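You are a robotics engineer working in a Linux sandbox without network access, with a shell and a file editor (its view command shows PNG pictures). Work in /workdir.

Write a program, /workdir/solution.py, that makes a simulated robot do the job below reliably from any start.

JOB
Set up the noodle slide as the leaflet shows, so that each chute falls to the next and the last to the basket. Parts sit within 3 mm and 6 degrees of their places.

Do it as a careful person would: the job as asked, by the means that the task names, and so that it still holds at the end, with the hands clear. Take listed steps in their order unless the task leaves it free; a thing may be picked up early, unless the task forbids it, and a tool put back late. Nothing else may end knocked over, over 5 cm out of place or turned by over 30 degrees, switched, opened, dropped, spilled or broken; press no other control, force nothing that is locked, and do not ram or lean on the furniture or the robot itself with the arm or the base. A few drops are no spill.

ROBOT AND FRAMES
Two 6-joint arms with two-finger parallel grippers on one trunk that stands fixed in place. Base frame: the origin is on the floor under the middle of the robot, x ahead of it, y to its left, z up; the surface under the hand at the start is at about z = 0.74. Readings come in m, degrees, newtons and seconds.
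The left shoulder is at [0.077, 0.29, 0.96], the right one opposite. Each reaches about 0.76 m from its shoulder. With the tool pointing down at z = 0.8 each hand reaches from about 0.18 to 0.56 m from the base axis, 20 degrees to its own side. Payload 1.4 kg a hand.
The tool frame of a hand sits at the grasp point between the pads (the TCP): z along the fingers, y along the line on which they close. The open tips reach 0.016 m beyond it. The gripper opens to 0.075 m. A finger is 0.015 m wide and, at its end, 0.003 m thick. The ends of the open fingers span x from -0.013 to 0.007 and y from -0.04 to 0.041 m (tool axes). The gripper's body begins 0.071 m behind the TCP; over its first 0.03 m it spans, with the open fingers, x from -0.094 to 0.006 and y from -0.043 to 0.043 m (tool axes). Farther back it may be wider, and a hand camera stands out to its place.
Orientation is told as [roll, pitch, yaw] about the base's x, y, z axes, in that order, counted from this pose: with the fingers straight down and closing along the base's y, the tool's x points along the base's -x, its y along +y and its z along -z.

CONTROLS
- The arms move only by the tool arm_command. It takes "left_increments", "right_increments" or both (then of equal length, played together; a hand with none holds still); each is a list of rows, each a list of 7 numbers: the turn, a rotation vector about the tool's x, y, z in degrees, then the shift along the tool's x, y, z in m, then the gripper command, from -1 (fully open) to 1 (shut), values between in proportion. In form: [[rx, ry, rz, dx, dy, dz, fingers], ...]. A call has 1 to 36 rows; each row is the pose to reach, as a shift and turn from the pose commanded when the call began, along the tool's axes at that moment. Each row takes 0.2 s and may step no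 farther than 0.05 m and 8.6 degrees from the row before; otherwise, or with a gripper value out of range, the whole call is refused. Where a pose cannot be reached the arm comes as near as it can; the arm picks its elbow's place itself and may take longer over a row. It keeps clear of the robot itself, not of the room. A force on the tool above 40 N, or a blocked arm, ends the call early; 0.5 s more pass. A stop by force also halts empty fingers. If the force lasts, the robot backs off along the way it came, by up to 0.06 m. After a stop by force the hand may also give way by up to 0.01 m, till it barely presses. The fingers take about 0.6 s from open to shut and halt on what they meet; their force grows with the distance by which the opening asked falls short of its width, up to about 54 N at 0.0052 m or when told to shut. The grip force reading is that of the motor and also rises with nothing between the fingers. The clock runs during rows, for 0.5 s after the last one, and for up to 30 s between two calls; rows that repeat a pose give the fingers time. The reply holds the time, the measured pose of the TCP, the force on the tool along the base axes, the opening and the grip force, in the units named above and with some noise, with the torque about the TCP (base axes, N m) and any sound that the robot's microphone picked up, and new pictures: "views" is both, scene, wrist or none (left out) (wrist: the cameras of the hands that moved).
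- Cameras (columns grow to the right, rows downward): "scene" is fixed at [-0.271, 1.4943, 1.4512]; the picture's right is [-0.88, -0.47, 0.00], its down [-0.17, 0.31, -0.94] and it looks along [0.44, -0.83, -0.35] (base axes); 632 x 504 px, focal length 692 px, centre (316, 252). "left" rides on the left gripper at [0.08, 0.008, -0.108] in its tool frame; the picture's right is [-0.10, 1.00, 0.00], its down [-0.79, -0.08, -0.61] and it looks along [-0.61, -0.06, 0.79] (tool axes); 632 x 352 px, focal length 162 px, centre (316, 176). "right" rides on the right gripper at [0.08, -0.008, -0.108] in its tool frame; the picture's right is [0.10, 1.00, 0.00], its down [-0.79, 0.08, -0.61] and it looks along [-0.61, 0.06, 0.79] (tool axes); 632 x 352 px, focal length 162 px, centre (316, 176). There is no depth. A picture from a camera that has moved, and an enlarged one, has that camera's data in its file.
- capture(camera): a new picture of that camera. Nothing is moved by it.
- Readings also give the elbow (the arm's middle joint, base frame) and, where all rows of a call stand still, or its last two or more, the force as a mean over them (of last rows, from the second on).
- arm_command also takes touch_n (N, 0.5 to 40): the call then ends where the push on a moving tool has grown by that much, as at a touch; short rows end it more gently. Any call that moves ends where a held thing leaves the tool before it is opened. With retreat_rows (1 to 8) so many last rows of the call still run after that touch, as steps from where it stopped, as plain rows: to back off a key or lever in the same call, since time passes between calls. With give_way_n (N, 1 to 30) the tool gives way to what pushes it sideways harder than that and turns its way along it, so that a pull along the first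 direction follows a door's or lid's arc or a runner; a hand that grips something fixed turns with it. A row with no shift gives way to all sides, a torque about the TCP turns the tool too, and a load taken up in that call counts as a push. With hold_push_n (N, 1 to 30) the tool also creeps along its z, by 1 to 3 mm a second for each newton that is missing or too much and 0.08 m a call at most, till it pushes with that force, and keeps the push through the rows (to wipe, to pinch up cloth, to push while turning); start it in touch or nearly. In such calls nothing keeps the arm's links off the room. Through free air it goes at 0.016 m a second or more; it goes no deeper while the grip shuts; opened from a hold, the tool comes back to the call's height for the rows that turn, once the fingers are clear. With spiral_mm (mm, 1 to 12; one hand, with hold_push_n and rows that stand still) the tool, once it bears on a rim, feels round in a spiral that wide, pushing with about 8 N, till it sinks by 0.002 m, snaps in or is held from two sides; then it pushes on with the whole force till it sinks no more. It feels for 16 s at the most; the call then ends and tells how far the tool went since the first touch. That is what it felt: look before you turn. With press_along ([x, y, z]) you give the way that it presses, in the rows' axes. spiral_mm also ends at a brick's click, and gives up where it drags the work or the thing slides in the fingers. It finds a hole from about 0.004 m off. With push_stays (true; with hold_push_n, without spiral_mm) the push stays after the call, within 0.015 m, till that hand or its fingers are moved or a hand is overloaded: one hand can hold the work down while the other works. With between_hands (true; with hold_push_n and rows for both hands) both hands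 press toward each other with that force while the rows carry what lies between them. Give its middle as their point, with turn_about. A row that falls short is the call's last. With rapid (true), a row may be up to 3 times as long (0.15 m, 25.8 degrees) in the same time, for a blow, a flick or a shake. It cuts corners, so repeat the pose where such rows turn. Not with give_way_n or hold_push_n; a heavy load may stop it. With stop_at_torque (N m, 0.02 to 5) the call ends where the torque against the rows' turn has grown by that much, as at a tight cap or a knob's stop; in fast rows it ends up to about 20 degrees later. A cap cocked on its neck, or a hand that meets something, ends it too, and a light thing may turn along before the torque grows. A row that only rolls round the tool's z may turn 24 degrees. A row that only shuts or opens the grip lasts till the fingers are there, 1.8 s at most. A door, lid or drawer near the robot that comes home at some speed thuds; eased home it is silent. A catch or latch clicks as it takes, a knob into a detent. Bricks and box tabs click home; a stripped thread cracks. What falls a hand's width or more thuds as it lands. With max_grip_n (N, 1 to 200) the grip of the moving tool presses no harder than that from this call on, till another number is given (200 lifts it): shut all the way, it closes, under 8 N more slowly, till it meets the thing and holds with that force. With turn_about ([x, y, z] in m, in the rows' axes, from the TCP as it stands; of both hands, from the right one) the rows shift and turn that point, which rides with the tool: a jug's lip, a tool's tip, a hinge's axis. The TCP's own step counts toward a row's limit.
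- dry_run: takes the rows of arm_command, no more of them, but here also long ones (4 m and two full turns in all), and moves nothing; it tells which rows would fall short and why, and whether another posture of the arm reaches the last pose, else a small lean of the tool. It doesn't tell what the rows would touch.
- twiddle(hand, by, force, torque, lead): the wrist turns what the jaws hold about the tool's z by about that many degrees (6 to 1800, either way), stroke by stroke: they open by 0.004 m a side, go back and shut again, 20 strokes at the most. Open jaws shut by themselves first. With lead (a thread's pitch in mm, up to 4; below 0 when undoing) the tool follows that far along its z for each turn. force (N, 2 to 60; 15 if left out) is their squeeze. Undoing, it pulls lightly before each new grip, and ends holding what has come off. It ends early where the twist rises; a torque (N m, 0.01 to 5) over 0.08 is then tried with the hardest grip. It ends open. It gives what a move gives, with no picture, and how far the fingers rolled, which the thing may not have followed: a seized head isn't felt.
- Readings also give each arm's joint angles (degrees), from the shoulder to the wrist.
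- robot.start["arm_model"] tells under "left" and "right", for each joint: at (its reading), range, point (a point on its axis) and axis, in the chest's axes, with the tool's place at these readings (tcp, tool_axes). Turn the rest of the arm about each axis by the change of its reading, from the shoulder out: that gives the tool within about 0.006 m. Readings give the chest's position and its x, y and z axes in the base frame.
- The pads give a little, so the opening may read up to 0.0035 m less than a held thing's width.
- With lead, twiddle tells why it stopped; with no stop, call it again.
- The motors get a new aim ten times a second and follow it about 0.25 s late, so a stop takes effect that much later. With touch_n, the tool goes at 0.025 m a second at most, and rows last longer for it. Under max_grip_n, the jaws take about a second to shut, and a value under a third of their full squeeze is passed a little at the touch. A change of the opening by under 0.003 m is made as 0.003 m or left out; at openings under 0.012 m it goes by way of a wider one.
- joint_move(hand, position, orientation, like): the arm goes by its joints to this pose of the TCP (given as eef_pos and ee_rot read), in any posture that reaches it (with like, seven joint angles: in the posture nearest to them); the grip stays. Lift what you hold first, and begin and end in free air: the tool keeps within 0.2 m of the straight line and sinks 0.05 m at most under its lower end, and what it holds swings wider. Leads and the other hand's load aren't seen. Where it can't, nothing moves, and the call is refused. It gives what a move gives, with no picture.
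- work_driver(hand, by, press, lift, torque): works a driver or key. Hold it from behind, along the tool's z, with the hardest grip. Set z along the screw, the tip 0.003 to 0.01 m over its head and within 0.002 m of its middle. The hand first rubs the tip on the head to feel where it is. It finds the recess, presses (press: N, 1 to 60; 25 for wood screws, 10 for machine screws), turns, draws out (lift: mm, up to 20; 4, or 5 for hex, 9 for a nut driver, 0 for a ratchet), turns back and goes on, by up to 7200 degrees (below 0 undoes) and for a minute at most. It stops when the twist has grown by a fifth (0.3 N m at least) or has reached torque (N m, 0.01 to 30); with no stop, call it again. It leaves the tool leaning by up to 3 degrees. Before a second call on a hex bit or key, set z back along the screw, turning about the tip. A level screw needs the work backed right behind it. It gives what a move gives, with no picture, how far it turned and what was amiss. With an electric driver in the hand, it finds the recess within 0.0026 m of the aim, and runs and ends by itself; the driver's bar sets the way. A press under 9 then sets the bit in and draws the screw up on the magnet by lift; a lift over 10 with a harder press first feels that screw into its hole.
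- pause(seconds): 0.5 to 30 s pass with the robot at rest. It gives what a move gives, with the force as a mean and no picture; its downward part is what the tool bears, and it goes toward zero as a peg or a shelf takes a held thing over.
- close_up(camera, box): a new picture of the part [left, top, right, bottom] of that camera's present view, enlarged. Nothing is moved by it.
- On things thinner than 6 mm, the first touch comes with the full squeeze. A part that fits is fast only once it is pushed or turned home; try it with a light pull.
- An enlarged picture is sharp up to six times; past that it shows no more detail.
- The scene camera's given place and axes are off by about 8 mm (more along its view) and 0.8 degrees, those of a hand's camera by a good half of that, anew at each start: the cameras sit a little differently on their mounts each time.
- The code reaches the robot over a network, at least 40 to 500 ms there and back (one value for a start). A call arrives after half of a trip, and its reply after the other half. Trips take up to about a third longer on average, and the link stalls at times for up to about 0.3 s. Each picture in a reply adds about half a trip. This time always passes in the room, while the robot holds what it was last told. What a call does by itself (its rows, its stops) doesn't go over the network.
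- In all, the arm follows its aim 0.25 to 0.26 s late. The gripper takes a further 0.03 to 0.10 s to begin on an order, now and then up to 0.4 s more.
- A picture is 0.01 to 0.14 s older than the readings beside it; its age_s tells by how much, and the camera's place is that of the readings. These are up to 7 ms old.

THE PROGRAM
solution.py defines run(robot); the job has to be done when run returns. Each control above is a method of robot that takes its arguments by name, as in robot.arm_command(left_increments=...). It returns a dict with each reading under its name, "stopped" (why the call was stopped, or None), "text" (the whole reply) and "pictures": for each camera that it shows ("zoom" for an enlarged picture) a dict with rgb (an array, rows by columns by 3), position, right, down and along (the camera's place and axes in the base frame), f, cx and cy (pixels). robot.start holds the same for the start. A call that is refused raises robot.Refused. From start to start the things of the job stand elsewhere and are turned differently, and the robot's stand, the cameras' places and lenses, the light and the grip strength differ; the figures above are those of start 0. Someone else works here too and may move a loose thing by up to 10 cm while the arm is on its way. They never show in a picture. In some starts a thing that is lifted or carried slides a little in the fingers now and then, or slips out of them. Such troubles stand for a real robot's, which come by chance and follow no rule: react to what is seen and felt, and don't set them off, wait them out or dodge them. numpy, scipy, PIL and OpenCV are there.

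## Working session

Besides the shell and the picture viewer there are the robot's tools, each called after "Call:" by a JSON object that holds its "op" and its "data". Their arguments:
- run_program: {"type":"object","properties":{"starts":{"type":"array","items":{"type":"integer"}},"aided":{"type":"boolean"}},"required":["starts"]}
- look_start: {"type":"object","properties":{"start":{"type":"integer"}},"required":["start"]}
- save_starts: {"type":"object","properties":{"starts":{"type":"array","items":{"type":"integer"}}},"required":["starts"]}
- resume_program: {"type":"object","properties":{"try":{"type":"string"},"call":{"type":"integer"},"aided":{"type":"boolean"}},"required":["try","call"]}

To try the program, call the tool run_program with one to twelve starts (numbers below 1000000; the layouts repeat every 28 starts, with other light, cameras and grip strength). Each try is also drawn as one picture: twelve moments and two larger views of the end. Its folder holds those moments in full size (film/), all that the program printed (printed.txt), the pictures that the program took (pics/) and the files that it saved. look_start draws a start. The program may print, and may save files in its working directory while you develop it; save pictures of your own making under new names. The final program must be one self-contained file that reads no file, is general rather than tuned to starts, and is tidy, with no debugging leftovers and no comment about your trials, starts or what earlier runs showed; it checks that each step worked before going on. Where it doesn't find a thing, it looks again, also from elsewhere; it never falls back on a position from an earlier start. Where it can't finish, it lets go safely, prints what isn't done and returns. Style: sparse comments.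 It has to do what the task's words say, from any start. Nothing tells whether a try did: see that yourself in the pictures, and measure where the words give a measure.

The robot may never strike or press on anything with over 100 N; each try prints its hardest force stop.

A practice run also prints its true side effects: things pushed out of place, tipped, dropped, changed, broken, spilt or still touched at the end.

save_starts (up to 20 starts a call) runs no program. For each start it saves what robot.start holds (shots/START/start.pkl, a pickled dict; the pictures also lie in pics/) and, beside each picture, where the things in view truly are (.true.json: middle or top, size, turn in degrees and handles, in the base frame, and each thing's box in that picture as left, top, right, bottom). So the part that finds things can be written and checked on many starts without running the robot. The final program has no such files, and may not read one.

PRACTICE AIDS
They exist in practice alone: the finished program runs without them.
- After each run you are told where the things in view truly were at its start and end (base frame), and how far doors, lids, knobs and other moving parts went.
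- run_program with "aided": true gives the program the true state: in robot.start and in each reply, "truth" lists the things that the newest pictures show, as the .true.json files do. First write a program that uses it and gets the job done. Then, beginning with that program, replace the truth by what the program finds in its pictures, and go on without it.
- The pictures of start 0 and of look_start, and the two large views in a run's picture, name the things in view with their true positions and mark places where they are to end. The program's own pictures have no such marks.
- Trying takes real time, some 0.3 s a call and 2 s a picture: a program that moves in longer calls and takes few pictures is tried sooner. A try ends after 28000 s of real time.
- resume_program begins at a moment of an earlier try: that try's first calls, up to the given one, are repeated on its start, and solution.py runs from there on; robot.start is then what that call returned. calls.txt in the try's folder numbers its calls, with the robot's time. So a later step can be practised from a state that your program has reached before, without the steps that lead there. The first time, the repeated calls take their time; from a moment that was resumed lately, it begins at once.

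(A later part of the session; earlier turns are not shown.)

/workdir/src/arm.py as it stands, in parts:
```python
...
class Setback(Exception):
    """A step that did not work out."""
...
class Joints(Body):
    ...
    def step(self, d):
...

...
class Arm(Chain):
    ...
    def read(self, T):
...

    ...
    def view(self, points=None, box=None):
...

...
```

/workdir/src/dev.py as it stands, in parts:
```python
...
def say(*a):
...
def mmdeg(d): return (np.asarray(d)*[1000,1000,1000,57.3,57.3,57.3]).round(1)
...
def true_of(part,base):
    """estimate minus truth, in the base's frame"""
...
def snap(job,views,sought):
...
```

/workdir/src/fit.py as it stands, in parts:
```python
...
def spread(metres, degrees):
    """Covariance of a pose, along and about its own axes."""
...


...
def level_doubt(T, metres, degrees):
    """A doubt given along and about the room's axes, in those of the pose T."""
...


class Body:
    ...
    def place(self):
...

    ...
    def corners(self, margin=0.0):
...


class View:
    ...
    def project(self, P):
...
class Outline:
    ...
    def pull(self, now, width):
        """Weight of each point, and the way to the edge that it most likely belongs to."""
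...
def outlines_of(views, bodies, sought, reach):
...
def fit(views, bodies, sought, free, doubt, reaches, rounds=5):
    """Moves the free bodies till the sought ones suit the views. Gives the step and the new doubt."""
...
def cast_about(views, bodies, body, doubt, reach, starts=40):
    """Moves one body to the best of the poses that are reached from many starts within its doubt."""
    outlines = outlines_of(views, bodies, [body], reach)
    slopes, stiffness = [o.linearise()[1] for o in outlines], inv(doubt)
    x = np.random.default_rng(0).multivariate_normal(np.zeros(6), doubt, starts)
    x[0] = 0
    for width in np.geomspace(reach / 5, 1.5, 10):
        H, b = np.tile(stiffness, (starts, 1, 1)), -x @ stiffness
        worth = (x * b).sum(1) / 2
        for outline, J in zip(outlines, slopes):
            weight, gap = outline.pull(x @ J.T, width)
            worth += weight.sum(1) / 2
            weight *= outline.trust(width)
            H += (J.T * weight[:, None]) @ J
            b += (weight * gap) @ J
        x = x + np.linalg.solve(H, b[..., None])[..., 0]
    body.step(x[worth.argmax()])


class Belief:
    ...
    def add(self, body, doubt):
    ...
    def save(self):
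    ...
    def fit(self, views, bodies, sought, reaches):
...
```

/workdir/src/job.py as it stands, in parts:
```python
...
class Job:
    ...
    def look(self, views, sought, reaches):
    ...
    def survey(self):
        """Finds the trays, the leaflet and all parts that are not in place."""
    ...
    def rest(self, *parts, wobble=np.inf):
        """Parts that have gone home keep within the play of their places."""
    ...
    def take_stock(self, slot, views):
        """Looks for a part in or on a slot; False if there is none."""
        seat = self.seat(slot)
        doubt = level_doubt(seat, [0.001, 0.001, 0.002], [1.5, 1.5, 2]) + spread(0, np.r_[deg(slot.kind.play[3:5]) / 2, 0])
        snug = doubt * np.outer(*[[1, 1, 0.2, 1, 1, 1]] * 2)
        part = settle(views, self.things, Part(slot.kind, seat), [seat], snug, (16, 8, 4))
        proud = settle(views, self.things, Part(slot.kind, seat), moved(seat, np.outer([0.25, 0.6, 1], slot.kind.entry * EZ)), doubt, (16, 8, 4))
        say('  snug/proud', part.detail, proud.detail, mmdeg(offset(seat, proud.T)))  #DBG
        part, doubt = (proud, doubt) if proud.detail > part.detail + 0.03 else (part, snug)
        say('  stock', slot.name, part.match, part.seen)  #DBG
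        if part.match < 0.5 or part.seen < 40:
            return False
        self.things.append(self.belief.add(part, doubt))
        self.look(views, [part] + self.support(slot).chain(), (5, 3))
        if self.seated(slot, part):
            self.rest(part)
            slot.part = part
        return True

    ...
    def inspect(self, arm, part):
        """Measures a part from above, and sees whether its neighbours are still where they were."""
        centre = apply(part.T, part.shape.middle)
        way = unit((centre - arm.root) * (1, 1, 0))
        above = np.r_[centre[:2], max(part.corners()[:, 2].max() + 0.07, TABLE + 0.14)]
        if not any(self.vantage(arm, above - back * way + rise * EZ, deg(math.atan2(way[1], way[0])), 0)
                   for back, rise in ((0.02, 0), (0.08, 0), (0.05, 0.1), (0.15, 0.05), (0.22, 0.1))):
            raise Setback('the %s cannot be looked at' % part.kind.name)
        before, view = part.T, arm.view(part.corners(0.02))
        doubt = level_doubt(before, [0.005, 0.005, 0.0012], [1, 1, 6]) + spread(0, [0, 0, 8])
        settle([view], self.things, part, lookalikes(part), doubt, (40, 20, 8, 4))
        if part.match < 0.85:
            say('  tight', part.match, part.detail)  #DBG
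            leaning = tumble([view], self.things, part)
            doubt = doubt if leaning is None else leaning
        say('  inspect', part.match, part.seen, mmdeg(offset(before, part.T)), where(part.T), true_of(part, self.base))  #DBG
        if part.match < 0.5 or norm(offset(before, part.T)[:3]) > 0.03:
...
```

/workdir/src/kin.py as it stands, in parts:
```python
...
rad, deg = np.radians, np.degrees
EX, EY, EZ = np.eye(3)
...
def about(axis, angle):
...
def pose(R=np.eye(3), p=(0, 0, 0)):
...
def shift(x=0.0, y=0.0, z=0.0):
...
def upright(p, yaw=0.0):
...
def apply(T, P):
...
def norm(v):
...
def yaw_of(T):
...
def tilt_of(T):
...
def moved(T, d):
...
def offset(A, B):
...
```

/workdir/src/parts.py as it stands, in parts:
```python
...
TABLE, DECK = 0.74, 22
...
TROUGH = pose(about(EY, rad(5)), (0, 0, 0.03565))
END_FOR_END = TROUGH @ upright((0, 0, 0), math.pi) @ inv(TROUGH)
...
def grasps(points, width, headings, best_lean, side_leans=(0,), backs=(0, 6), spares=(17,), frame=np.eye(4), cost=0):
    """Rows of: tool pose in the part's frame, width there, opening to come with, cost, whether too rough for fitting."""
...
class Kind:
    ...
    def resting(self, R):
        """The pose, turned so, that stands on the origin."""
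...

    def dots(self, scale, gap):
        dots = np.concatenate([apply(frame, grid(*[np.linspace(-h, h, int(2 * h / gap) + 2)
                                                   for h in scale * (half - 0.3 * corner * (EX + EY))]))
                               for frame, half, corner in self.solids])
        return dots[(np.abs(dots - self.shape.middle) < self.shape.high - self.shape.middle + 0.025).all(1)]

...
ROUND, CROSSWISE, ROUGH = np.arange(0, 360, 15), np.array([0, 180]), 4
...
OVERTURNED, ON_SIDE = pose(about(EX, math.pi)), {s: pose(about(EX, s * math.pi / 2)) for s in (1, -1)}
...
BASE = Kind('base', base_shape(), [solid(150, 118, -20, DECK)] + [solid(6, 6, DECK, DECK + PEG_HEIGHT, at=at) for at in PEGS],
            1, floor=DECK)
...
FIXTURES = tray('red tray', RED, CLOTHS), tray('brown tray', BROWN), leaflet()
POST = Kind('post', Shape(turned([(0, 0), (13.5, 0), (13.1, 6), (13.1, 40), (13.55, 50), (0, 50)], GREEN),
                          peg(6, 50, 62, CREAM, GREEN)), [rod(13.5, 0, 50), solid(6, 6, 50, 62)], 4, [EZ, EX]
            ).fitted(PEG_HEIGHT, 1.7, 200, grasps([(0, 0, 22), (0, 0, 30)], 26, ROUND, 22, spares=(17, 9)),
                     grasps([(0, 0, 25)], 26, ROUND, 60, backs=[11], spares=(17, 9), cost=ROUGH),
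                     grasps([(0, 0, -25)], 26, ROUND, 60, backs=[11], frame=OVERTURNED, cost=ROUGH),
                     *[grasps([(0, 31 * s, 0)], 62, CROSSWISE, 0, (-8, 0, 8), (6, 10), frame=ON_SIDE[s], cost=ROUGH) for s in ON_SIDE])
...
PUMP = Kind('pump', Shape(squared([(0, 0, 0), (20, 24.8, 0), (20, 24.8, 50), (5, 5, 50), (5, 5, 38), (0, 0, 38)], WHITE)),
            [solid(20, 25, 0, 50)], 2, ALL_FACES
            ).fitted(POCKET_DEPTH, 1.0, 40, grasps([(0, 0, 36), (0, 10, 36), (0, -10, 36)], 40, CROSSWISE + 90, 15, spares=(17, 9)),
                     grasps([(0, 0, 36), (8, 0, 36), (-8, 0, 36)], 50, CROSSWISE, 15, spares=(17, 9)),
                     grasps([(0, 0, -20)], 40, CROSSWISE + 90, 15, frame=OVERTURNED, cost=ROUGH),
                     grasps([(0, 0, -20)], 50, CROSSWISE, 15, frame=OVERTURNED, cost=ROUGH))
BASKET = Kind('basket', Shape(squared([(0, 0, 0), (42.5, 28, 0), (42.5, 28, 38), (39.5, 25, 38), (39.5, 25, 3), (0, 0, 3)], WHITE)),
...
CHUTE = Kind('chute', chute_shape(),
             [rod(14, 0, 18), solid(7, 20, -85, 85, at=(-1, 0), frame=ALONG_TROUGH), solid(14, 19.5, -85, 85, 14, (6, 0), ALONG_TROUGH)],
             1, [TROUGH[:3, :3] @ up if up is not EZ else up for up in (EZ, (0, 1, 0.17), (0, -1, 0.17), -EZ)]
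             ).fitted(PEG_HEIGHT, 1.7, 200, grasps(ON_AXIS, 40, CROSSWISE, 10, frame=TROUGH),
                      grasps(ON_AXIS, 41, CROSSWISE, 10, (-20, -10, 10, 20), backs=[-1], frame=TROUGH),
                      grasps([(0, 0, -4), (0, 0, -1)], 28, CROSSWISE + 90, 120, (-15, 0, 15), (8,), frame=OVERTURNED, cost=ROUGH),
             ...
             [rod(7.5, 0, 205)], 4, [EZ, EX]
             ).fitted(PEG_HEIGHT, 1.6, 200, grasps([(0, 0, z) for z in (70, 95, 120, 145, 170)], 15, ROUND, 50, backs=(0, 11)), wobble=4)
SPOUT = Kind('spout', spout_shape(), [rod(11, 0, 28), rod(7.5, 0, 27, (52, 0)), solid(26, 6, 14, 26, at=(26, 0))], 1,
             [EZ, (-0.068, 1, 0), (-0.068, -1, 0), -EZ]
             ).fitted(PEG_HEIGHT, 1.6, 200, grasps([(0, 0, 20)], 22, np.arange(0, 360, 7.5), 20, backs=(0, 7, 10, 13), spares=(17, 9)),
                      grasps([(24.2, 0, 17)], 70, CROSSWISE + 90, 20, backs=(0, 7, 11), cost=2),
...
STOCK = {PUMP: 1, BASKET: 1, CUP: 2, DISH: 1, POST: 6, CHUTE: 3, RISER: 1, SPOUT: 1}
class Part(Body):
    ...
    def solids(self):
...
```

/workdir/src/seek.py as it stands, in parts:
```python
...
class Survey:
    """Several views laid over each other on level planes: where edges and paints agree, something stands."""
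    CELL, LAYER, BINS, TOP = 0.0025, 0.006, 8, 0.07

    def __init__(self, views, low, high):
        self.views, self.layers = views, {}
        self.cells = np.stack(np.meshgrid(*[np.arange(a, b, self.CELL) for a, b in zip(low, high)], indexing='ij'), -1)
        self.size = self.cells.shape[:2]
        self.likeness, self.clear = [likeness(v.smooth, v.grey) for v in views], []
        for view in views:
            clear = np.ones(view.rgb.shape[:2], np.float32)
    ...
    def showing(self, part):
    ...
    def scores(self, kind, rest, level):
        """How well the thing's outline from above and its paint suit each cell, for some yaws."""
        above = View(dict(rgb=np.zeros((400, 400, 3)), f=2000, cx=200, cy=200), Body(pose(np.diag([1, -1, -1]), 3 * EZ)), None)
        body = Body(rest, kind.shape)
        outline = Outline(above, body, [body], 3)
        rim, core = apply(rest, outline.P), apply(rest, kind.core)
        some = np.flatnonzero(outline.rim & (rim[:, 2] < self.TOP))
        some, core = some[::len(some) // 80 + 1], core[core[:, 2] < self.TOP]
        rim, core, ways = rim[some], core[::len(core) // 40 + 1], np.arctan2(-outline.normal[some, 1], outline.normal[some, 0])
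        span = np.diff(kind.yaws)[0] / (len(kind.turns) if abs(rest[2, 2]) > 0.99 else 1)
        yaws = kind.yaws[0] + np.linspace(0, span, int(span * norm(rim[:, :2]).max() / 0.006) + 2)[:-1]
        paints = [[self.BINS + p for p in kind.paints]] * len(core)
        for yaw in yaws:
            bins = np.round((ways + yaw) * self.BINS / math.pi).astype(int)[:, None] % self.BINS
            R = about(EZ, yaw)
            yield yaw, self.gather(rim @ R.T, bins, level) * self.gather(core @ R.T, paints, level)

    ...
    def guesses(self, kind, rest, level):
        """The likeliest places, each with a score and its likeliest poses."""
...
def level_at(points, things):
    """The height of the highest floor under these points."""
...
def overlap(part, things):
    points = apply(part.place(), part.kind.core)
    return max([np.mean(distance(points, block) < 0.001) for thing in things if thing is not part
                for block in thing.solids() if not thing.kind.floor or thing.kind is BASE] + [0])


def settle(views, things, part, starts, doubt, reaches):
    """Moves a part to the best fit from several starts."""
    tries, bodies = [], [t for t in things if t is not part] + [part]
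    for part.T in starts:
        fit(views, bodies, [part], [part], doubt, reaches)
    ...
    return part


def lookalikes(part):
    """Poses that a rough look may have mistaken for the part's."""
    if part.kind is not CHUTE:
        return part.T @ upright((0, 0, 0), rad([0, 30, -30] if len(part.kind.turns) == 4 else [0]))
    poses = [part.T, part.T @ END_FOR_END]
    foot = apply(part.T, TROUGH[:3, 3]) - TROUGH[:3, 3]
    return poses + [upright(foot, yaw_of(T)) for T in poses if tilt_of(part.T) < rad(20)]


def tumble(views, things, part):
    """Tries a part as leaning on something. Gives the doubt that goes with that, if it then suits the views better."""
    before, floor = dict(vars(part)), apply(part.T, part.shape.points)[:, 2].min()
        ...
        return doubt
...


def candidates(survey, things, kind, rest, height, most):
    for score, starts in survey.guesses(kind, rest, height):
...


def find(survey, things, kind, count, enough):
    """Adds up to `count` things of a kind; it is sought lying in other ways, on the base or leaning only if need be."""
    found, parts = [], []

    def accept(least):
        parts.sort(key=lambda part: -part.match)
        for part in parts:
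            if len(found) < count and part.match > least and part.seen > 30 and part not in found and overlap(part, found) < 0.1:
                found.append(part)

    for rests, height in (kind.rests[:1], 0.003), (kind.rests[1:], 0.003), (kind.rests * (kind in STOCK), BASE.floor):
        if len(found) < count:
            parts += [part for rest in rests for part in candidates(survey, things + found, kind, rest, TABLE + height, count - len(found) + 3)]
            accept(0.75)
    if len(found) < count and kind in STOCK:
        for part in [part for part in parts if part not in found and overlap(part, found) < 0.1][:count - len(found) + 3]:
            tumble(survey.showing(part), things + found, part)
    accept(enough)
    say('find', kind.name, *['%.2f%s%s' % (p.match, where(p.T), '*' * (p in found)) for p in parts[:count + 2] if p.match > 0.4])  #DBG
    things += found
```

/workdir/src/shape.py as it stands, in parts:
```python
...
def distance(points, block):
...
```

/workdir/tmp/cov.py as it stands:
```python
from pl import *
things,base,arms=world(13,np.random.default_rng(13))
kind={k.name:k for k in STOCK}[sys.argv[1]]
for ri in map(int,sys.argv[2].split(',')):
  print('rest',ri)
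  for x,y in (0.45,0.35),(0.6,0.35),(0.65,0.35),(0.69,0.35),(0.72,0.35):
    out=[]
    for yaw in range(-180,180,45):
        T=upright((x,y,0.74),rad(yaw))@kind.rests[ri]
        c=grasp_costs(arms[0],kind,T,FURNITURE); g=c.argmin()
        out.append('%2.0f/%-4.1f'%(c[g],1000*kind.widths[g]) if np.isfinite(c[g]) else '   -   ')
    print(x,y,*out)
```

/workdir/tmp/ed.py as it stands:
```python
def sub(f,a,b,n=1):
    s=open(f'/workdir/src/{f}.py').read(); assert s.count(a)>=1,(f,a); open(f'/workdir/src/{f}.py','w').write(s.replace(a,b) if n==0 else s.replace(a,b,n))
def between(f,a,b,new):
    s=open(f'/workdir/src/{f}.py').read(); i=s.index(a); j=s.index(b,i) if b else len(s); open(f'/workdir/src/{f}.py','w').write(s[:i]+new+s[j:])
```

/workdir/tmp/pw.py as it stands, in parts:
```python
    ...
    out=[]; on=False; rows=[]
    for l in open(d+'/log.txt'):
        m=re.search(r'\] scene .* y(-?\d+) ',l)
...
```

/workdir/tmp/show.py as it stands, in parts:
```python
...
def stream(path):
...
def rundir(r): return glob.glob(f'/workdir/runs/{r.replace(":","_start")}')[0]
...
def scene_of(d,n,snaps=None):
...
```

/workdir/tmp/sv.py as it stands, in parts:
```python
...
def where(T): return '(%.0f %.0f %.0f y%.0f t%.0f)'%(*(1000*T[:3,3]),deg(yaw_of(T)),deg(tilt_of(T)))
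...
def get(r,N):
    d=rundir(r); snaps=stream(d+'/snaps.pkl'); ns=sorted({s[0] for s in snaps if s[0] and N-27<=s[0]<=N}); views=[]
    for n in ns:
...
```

```bash
cd /workdir/tmp; cat > e1.py <<'E'
from ed import *
sub('parts',"""grasps([(0, 0, -20)], 50, CROSSWISE, 15, frame=OVERTURNED, cost=ROUGH))""",
"""grasps([(0, 0, -20)], 50, CROSSWISE, 15, frame=OVERTURNED, cost=ROUGH),
                     *[grasps([(0, 25 * s, 0)], 50, CROSSWISE, 0, (-10, 0, 10), frame=ON_SIDE[s], cost=ROUGH) for s in ON_SIDE])""")
sub('parts',"""15, ROUND, 50, backs=(0, 11)), wobble=4)""","""15, ROUND, 50, backs=(0, 11)),
                      grasps([(0, 0, z) for z in (30, 100, 175)], 15, ROUND, 70, backs=[14], spares=(17, 9), cost=ROUGH),
                      grasps([(0, 0, -z) for z in (30, 100, 175)], 15, ROUND, 70, backs=[14], spares=(17, 9), frame=OVERTURNED, cost=ROUGH),
                      wobble=4)""")
# survey
sub('seek',"CELL, LAYER, BINS, TOP = 0.0025, 0.006, 8, 0.07","CELL, LAYER, BINS, TOP = 0.0025, 0.006, 8, 0.09")
sub('seek',"""        span = np.diff(kind.yaws)[0] / (len(kind.turns) if abs(rest[2, 2]) > 0.99 else 1)
        yaws = kind.yaws[0] + np.linspace(0, span, int(span * norm(rim[:, :2]).max() / 0.006) + 2)[:-1]
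""","""        span = np.diff(kind.yaws)[0] / (len(kind.turns) if abs(rest[2, 2]) > 0.99 else 1)
        yaws = kind.yaws[0] + np.linspace(0, span, int(span * norm(rim[:, :2]).max() / 0.006) + 2)[:-1]
""")
sub('seek',"""    return max([np.mean(distance(points, block) < 0.001) for thing in things if thing is not part
                for block in thing.solids() if not thing.kind.floor or thing.kind is BASE] + [0])""",
"""    return max([np.mean(distance(points, block) < (-0.005 if thing.kind in FIXTURES[:2] else 0.001))
                for thing in things if thing is not part for block in thing.solids()] + [0])""")
between('seek',"def lookalikes","def tumble",'''def lookalikes(part):
    """Poses that a rough look may have mistaken for the part's."""
    kind, poses = part.kind, part.T @ upright((0, 0, 0), rad([0, 30, -30] if len(part.kind.turns) == 4 else [0]))
    if kind is CHUTE:
        poses, foot = [part.T, part.T @ END_FOR_END], apply(part.T, TROUGH[:3, 3]) - TROUGH[:3, 3]
        return poses + [upright(foot, yaw_of(T)) for T in poses if tilt_of(part.T) < rad(20)]
    flips = {PUMP: [90, 180, 270], POST: [180] * int(tilt_of(part.T) > rad(30))}.get(kind, [])
    return [T @ shift(z=0.025) @ pose(about(EX, rad(angle))) @ shift(z=-0.025) for angle in [0] + flips for T in poses]


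''')
between('seek',"def find(","    accept(enough)",'''def find(survey, things, kind, count, enough):
    """Adds up to `count` things of a kind; it is sought lying in other ways, on the base or leaning only if need be."""
    found, parts, loose = [], [], kind in STOCK

    def accept(least):
        parts.sort(key=lambda part: -part.match)
        for part in parts:
            if len(found) < count and part.match > least and part.seen > 30 and part not in found and overlap(part, found) < 0.1:
                found.append(part)

    for rests, height, tilt in ((kind.rests[:1], 0.003, 1.5), (kind.rests[1:], 0.003, 1.5),
                                (kind.rests * loose, BASE.floor, 1.5), (kind.leanings() * loose, 0.004, 12)):
        if len(found) < count:
            parts += [part for rest in rests
                      for part in candidates(survey, things + found, kind, rest, TABLE + height, tilt, count - len(found) + 3)]
            accept(0.75)
    if len(found) < count and loose:
        for part in [part for part in parts if part not in found and overlap(part, found) < 0.1][:count - len(found) + 3]:
            tumble(survey.showing(part), things + found, part)
''')
between('seek',"def candidates","def find(",'''def candidates(survey, things, kind, rest, height, tilt, most):
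    for score, starts in survey.guesses(kind, rest, height):
        part = Part(kind, starts[0])
        centre, leaning = apply(part.T, kind.shape.middle), tilt > 5
        level = height if leaning else level_at(centre if kind in STOCK else apply(part.T, kind.core), things)
        starts = [moved(T, (level - height) * EZ) for T in starts]
        part.T = starts[0]
        if abs(level - height) < 0.01 and overlap(part, things) < (0.3 if leaning else 0.1) and (level == TABLE or kind in STOCK):
            doubt = level_doubt(part.T, [0.006, 0.006, 0.006 if leaning else 0.002], [tilt, tilt, 15])
            yield settle(survey.showing(part), things, part, starts, doubt, (10, 5, 3))
            most -= 1
            if not most:
                return


''')
sub('parts',"""    def dots(self, scale, gap):""",'''    def leanings(self):
        """Poses between those of lying still, as against a rim; none with the part reaching high."""
        ways, a = self.turns[:, :3, :3], rad(np.arange(0, 360, 30))[:, None]
        ups = np.concatenate([np.cos(a) * one + np.sin(a) * two for one, two in ((EZ, EX), (EZ, EY), (EX, EY))])
        ups = ups[np.unique(np.round(ups @ ways @ (1, 2 ** 0.5, 3 ** 0.5), 5).max(0), return_index=True)[1]]
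        poses = [self.resting(Rotation.align_vectors([EZ], [up])[0].as_matrix()) for up in ups if np.abs(up).max() < 0.99]
        return [T for T in poses if apply(T, self.shape.points)[:, 2].max() < 0.085]

    def dots(self, scale, gap):''')
E
python3 e1.py; cat > t3.py <<'E'
from sv import *
for k in STOCK: print(k.name,len(k.leanings()),len(k.grasps))
E
python3 t3.py; python3 cov.py riser 1;  python3 sv.py 031:33 99 585,-129,772 | cut -c1-200 | tail -6
```

```text
pump 11 2640
basket 6 912
cup 4 4752
dish 4 792
post 6 9504
chute 8 2391
riser 2 14352
spout 20 5222
rest 1
0.45 0.35  1/15.0  1/15.0  1/15.0  2/15.0  2/15.0  2/15.0  1/15.0  1/15.0
0.6 0.35  2/15.0  2/15.0  4/15.0  3/15.0  3/15.0  3/15.0  4/15.0  2/15.0
0.65 0.35  2/15.0  3/15.0  7/15.0  3/15.0  3/15.0  3/15.0  7/15.0  3/15.0
0.69 0.35  3/15.0  4/15.0    -     7/15.0  3/15.0  4/15.0    -     6/15.0
0.72 0.35  3/15.0  6/15.0    -     7/15.0  3/15.0  7/15.0    -     7/15.0
find basket 0.97(510 486 746 y92 t0)* 0.47(511 536 737 y91 t9)
find pump 0.98(556 -115 772 y46 t89)* 0.97(580 -97 789 y93 t134) 0.96(606 -114 772 y-43 t91)
   8s
find spout 0.86(581 -295 745 y92 t1)* 0.43(581 -295 745 y-58 t1)
find dish 0.86(425 485 745 y-7 t1)*
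find riser 0.84(595 -360 746 y2 t0)*
```

```bash
cd /workdir/tmp; cat > e1.py <<'E'
from ed import *
sub('fit',"    body.step(x[worth.argmax()])\n","    body.step(x[worth.argmax()])\n    return body.T\n")
between('seek',"def settle","def lookalikes",'''def socket_shows(views, things, pump):
    """From -1 to 1: whether the pump's socket is seen where it should be; 0 if it would be hidden anyway."""
    found = np.concatenate([o.pull(np.zeros(len(o)), 1.5)[0][(norm(o.P[:, :2]) < 0.008) & (o.P[:, 2] > 0.049)]
                            for o in outlines_of(views, things, [pump], 4)] + [[]])
    return (2 * found - 1).sum() / (len(found) + 8)


def settle(views, things, part, starts, doubt, reaches):
    """Moves a part to the best fit from several starts."""
    tries, bodies = [], [t for t in things if t is not part] + [part]
    for part.T in starts:
        fit(views, bodies, [part], [part], doubt, reaches)
        worth = part.detail
        if part.kind is CHUTE:  # tilted, a chute looks much like itself end for end
            worth -= 0.3 * min(tilt_of(part.T), rad(10))
        if part.kind is PUMP:
            worth += 0.2 * socket_shows(views, bodies, part)
        tries.append((worth, dict(vars(part))))
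    vars(part).update(max(tries, key=lambda t: t[0])[1])
    return part


''')
between('job',"        before, view = part.T, arm.view(part.corners(0.02))","        self.belief.add(part, doubt)\n        self.look([view], [part], (6, 3))\n        near",
'''        before, starts, view = part.T, lookalikes(part), arm.view(part.corners(0.03))
        doubt = level_doubt(before, [0.005, 0.005, 0.0012], [1, 1, 6]) + spread(0, [0, 0, 8])
        settle([view], self.things, part, starts, doubt, (40, 20, 8, 4))
        if part.match < 0.85:
            say('  tight', part.match, part.detail)  #DBG
            starts, doubt = [part.T] + list(starts), doubt + level_doubt(before, [0.01, 0.01, 0.004], 0)
            starts = [cast_about([view], self.things, part, doubt, 90) for part.T in starts]
            settle([view], self.things, part, starts, doubt, (10, 4))
        if part.match < 0.85:
            say('  wide', part.match, part.detail)  #DBG
            leaning = tumble([view], self.things, part)
            doubt = doubt if leaning is None else leaning
        say('  inspect', part.match, part.seen, mmdeg(offset(before, part.T)), where(part.T), true_of(part, self.base))  #DBG
        if part.match < 0.5 or norm(apply(part.T, part.shape.middle) - centre) > 0.035:
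            snap(self, [view], [part])  #DBG
            part.T = before
            raise Setback('the %s is not where it was' % part.kind.name)
''')
E
python3 e1.py; cat > t3.py <<'E'
from sv import *
import re
for r in sys.argv[1:]:
    d=rundir(r); snaps=stream(d+'/snaps.pkl'); L=open(d+'/log.txt').read().split('\n'); out=[]; k=None
    for l in L:
        n=int(re.match(r'\[(\d+)',l)[1]) if l.startswith('[') else 0
        if ' aim ' in l: k=l.split('aim')[1].split()[1]
        ns=[n] if ' inspect ' in l and k=='pump' else [n-2,n-1,n] if 'seated? pump' in l and 'PICK' in ''.join(x for x in L[:L.index(l)]) and not any('c:' in o for o in out) else []
        for m in ns:
            if not any(s[0]==m for s in snaps): continue
            v,things,_=scene_of(d,m,snaps); ps=[t for t in things if t.kind is PUMP]
            if not ps: continue
            p=ps[0]; s=[]
            for p.T in lookalikes(p): s.append('%.1f'%socket_shows([v],things,p))
            out.append(('i:' if len(ns)==1 else 'c:')+'/'.join(s))
    print(r,*out[:7])
E
python3 t3.py 027:2 027:6 027:7 027:8 027:10 027:12 031:28 031:29 031:31 031:32 031:37 031:39 031:41
```

```text
027:2 i:0.5/0.0/0.0/0.4 c:0.4/0.0/0.0/0.1 c:0.4/0.4/0.0/0.0 c:0.4/0.1/0.0/0.0
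027:6 i:0.5/0.0/0.0/0.5 c:0.5/0.2/0.0/0.0 c:0.5/0.3/0.0/0.0 c:0.5/0.0/0.0/0.0
027:7 i:0.5/0.0/0.0/0.3 i:0.5/0.0/0.0/0.4 i:0.5/0.3/0.0/0.0 c:0.4/0.0/0.0/0.1 c:0.5/-0.1/0.0/0.0 c:0.5/-0.3/0.0/0.0
027:8 i:0.5/0.0/0.0/-0.5 c:0.4/0.1/0.0/0.0 c:0.5/0.2/0.0/0.0 c:0.4/-0.0/0.0/0.0
027:10 i:0.5/0.0/0.0/0.3 c:0.4/0.1/0.0/0.0 c:0.4/0.5/0.0/0.0 c:0.5/0.2/0.0/0.0
027:12 i:0.5/0.0/0.0/0.0 i:0.4/0.0/0.0/0.0 c:0.4/0.1/0.0/0.0 c:0.4/0.2/0.0/0.0 c:0.5/0.0/0.0/0.0
031:28 i:0.5/0.0/0.0/0.3 c:0.4/0.0/0.0/0.0 c:0.4/0.0/0.0/0.0 c:0.4/0.4/0.0/0.0
031:29 i:0.5/0.0/0.0/0.5 i:0.5/0.0/0.0/0.5 c:0.5/0.0/0.0/0.2 c:0.5/0.0/0.0/0.0 c:0.5/-0.1/0.0/0.0
031:31 i:0.5/0.0/0.0/0.4 c:0.4/0.2/0.0/0.0 c:0.4/0.0/0.0/0.0 c:0.4/0.4/0.0/0.0
031:32 i:0.6/0.0/0.0/0.5 c:0.4/0.1/0.0/0.0 c:0.4/0.2/0.0/0.0 c:0.5/0.2/0.0/0.0
031:37 i:0.5/0.0/0.0/0.3 c:0.5/0.0/0.0/0.0 c:0.4/-0.0/0.0/0.0 c:0.4/0.2/0.0/0.0
031:39 i:0.6/0.0/0.0/0.4 i:0.5/0.0/0.0/0.5 c:0.4/0.1/0.0/0.0 c:0.4/0.0/0.0/0.0 c:0.4/0.5/0.0/0.0
031:41 i:0.5/0.0/0.0/0.0 c:0.5/0.3/0.0/0.0 c:0.5/-0.1/0.0/0.0 c:0.5/0.5/0.0/0.0
```

```bash
cd /workdir/tmp; cat > t4.py <<'E'
from sv import *
import re
ims=[]
for r in sys.argv[1:]:
    d=rundir(r); snaps=stream(d+'/snaps.pkl'); L=open(d+'/log.txt').read().split('\n')
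    ns=[int(re.match(r'\[(\d+)',[l for l in L if ' inspect ' in l][0])[1])]; n=int(re.match(r'\[(\d+)',[l for l in L if 'seated? pump' in l][0])[1]); ns+=[n-2]
    col=[]
    for m in ns:
        v,things,_=scene_of(d,m,snaps); p=[t for t in things if t.kind is PUMP][0]; c=v.project(apply(p.place(),(0,0,0.035))).astype(int); a=np.clip(c-105,0,v.size-210)
        col.append(v.rgb[a[1]:a[1]+210,a[0]:a[0]+210])
    ims.append(np.vstack(col))
Image.fromarray(np.hstack(ims)).save('a.png')
E
python3 t4.py 027:2 027:6 027:8 031:29 031:32 031:41
```

```text
(no output)
```

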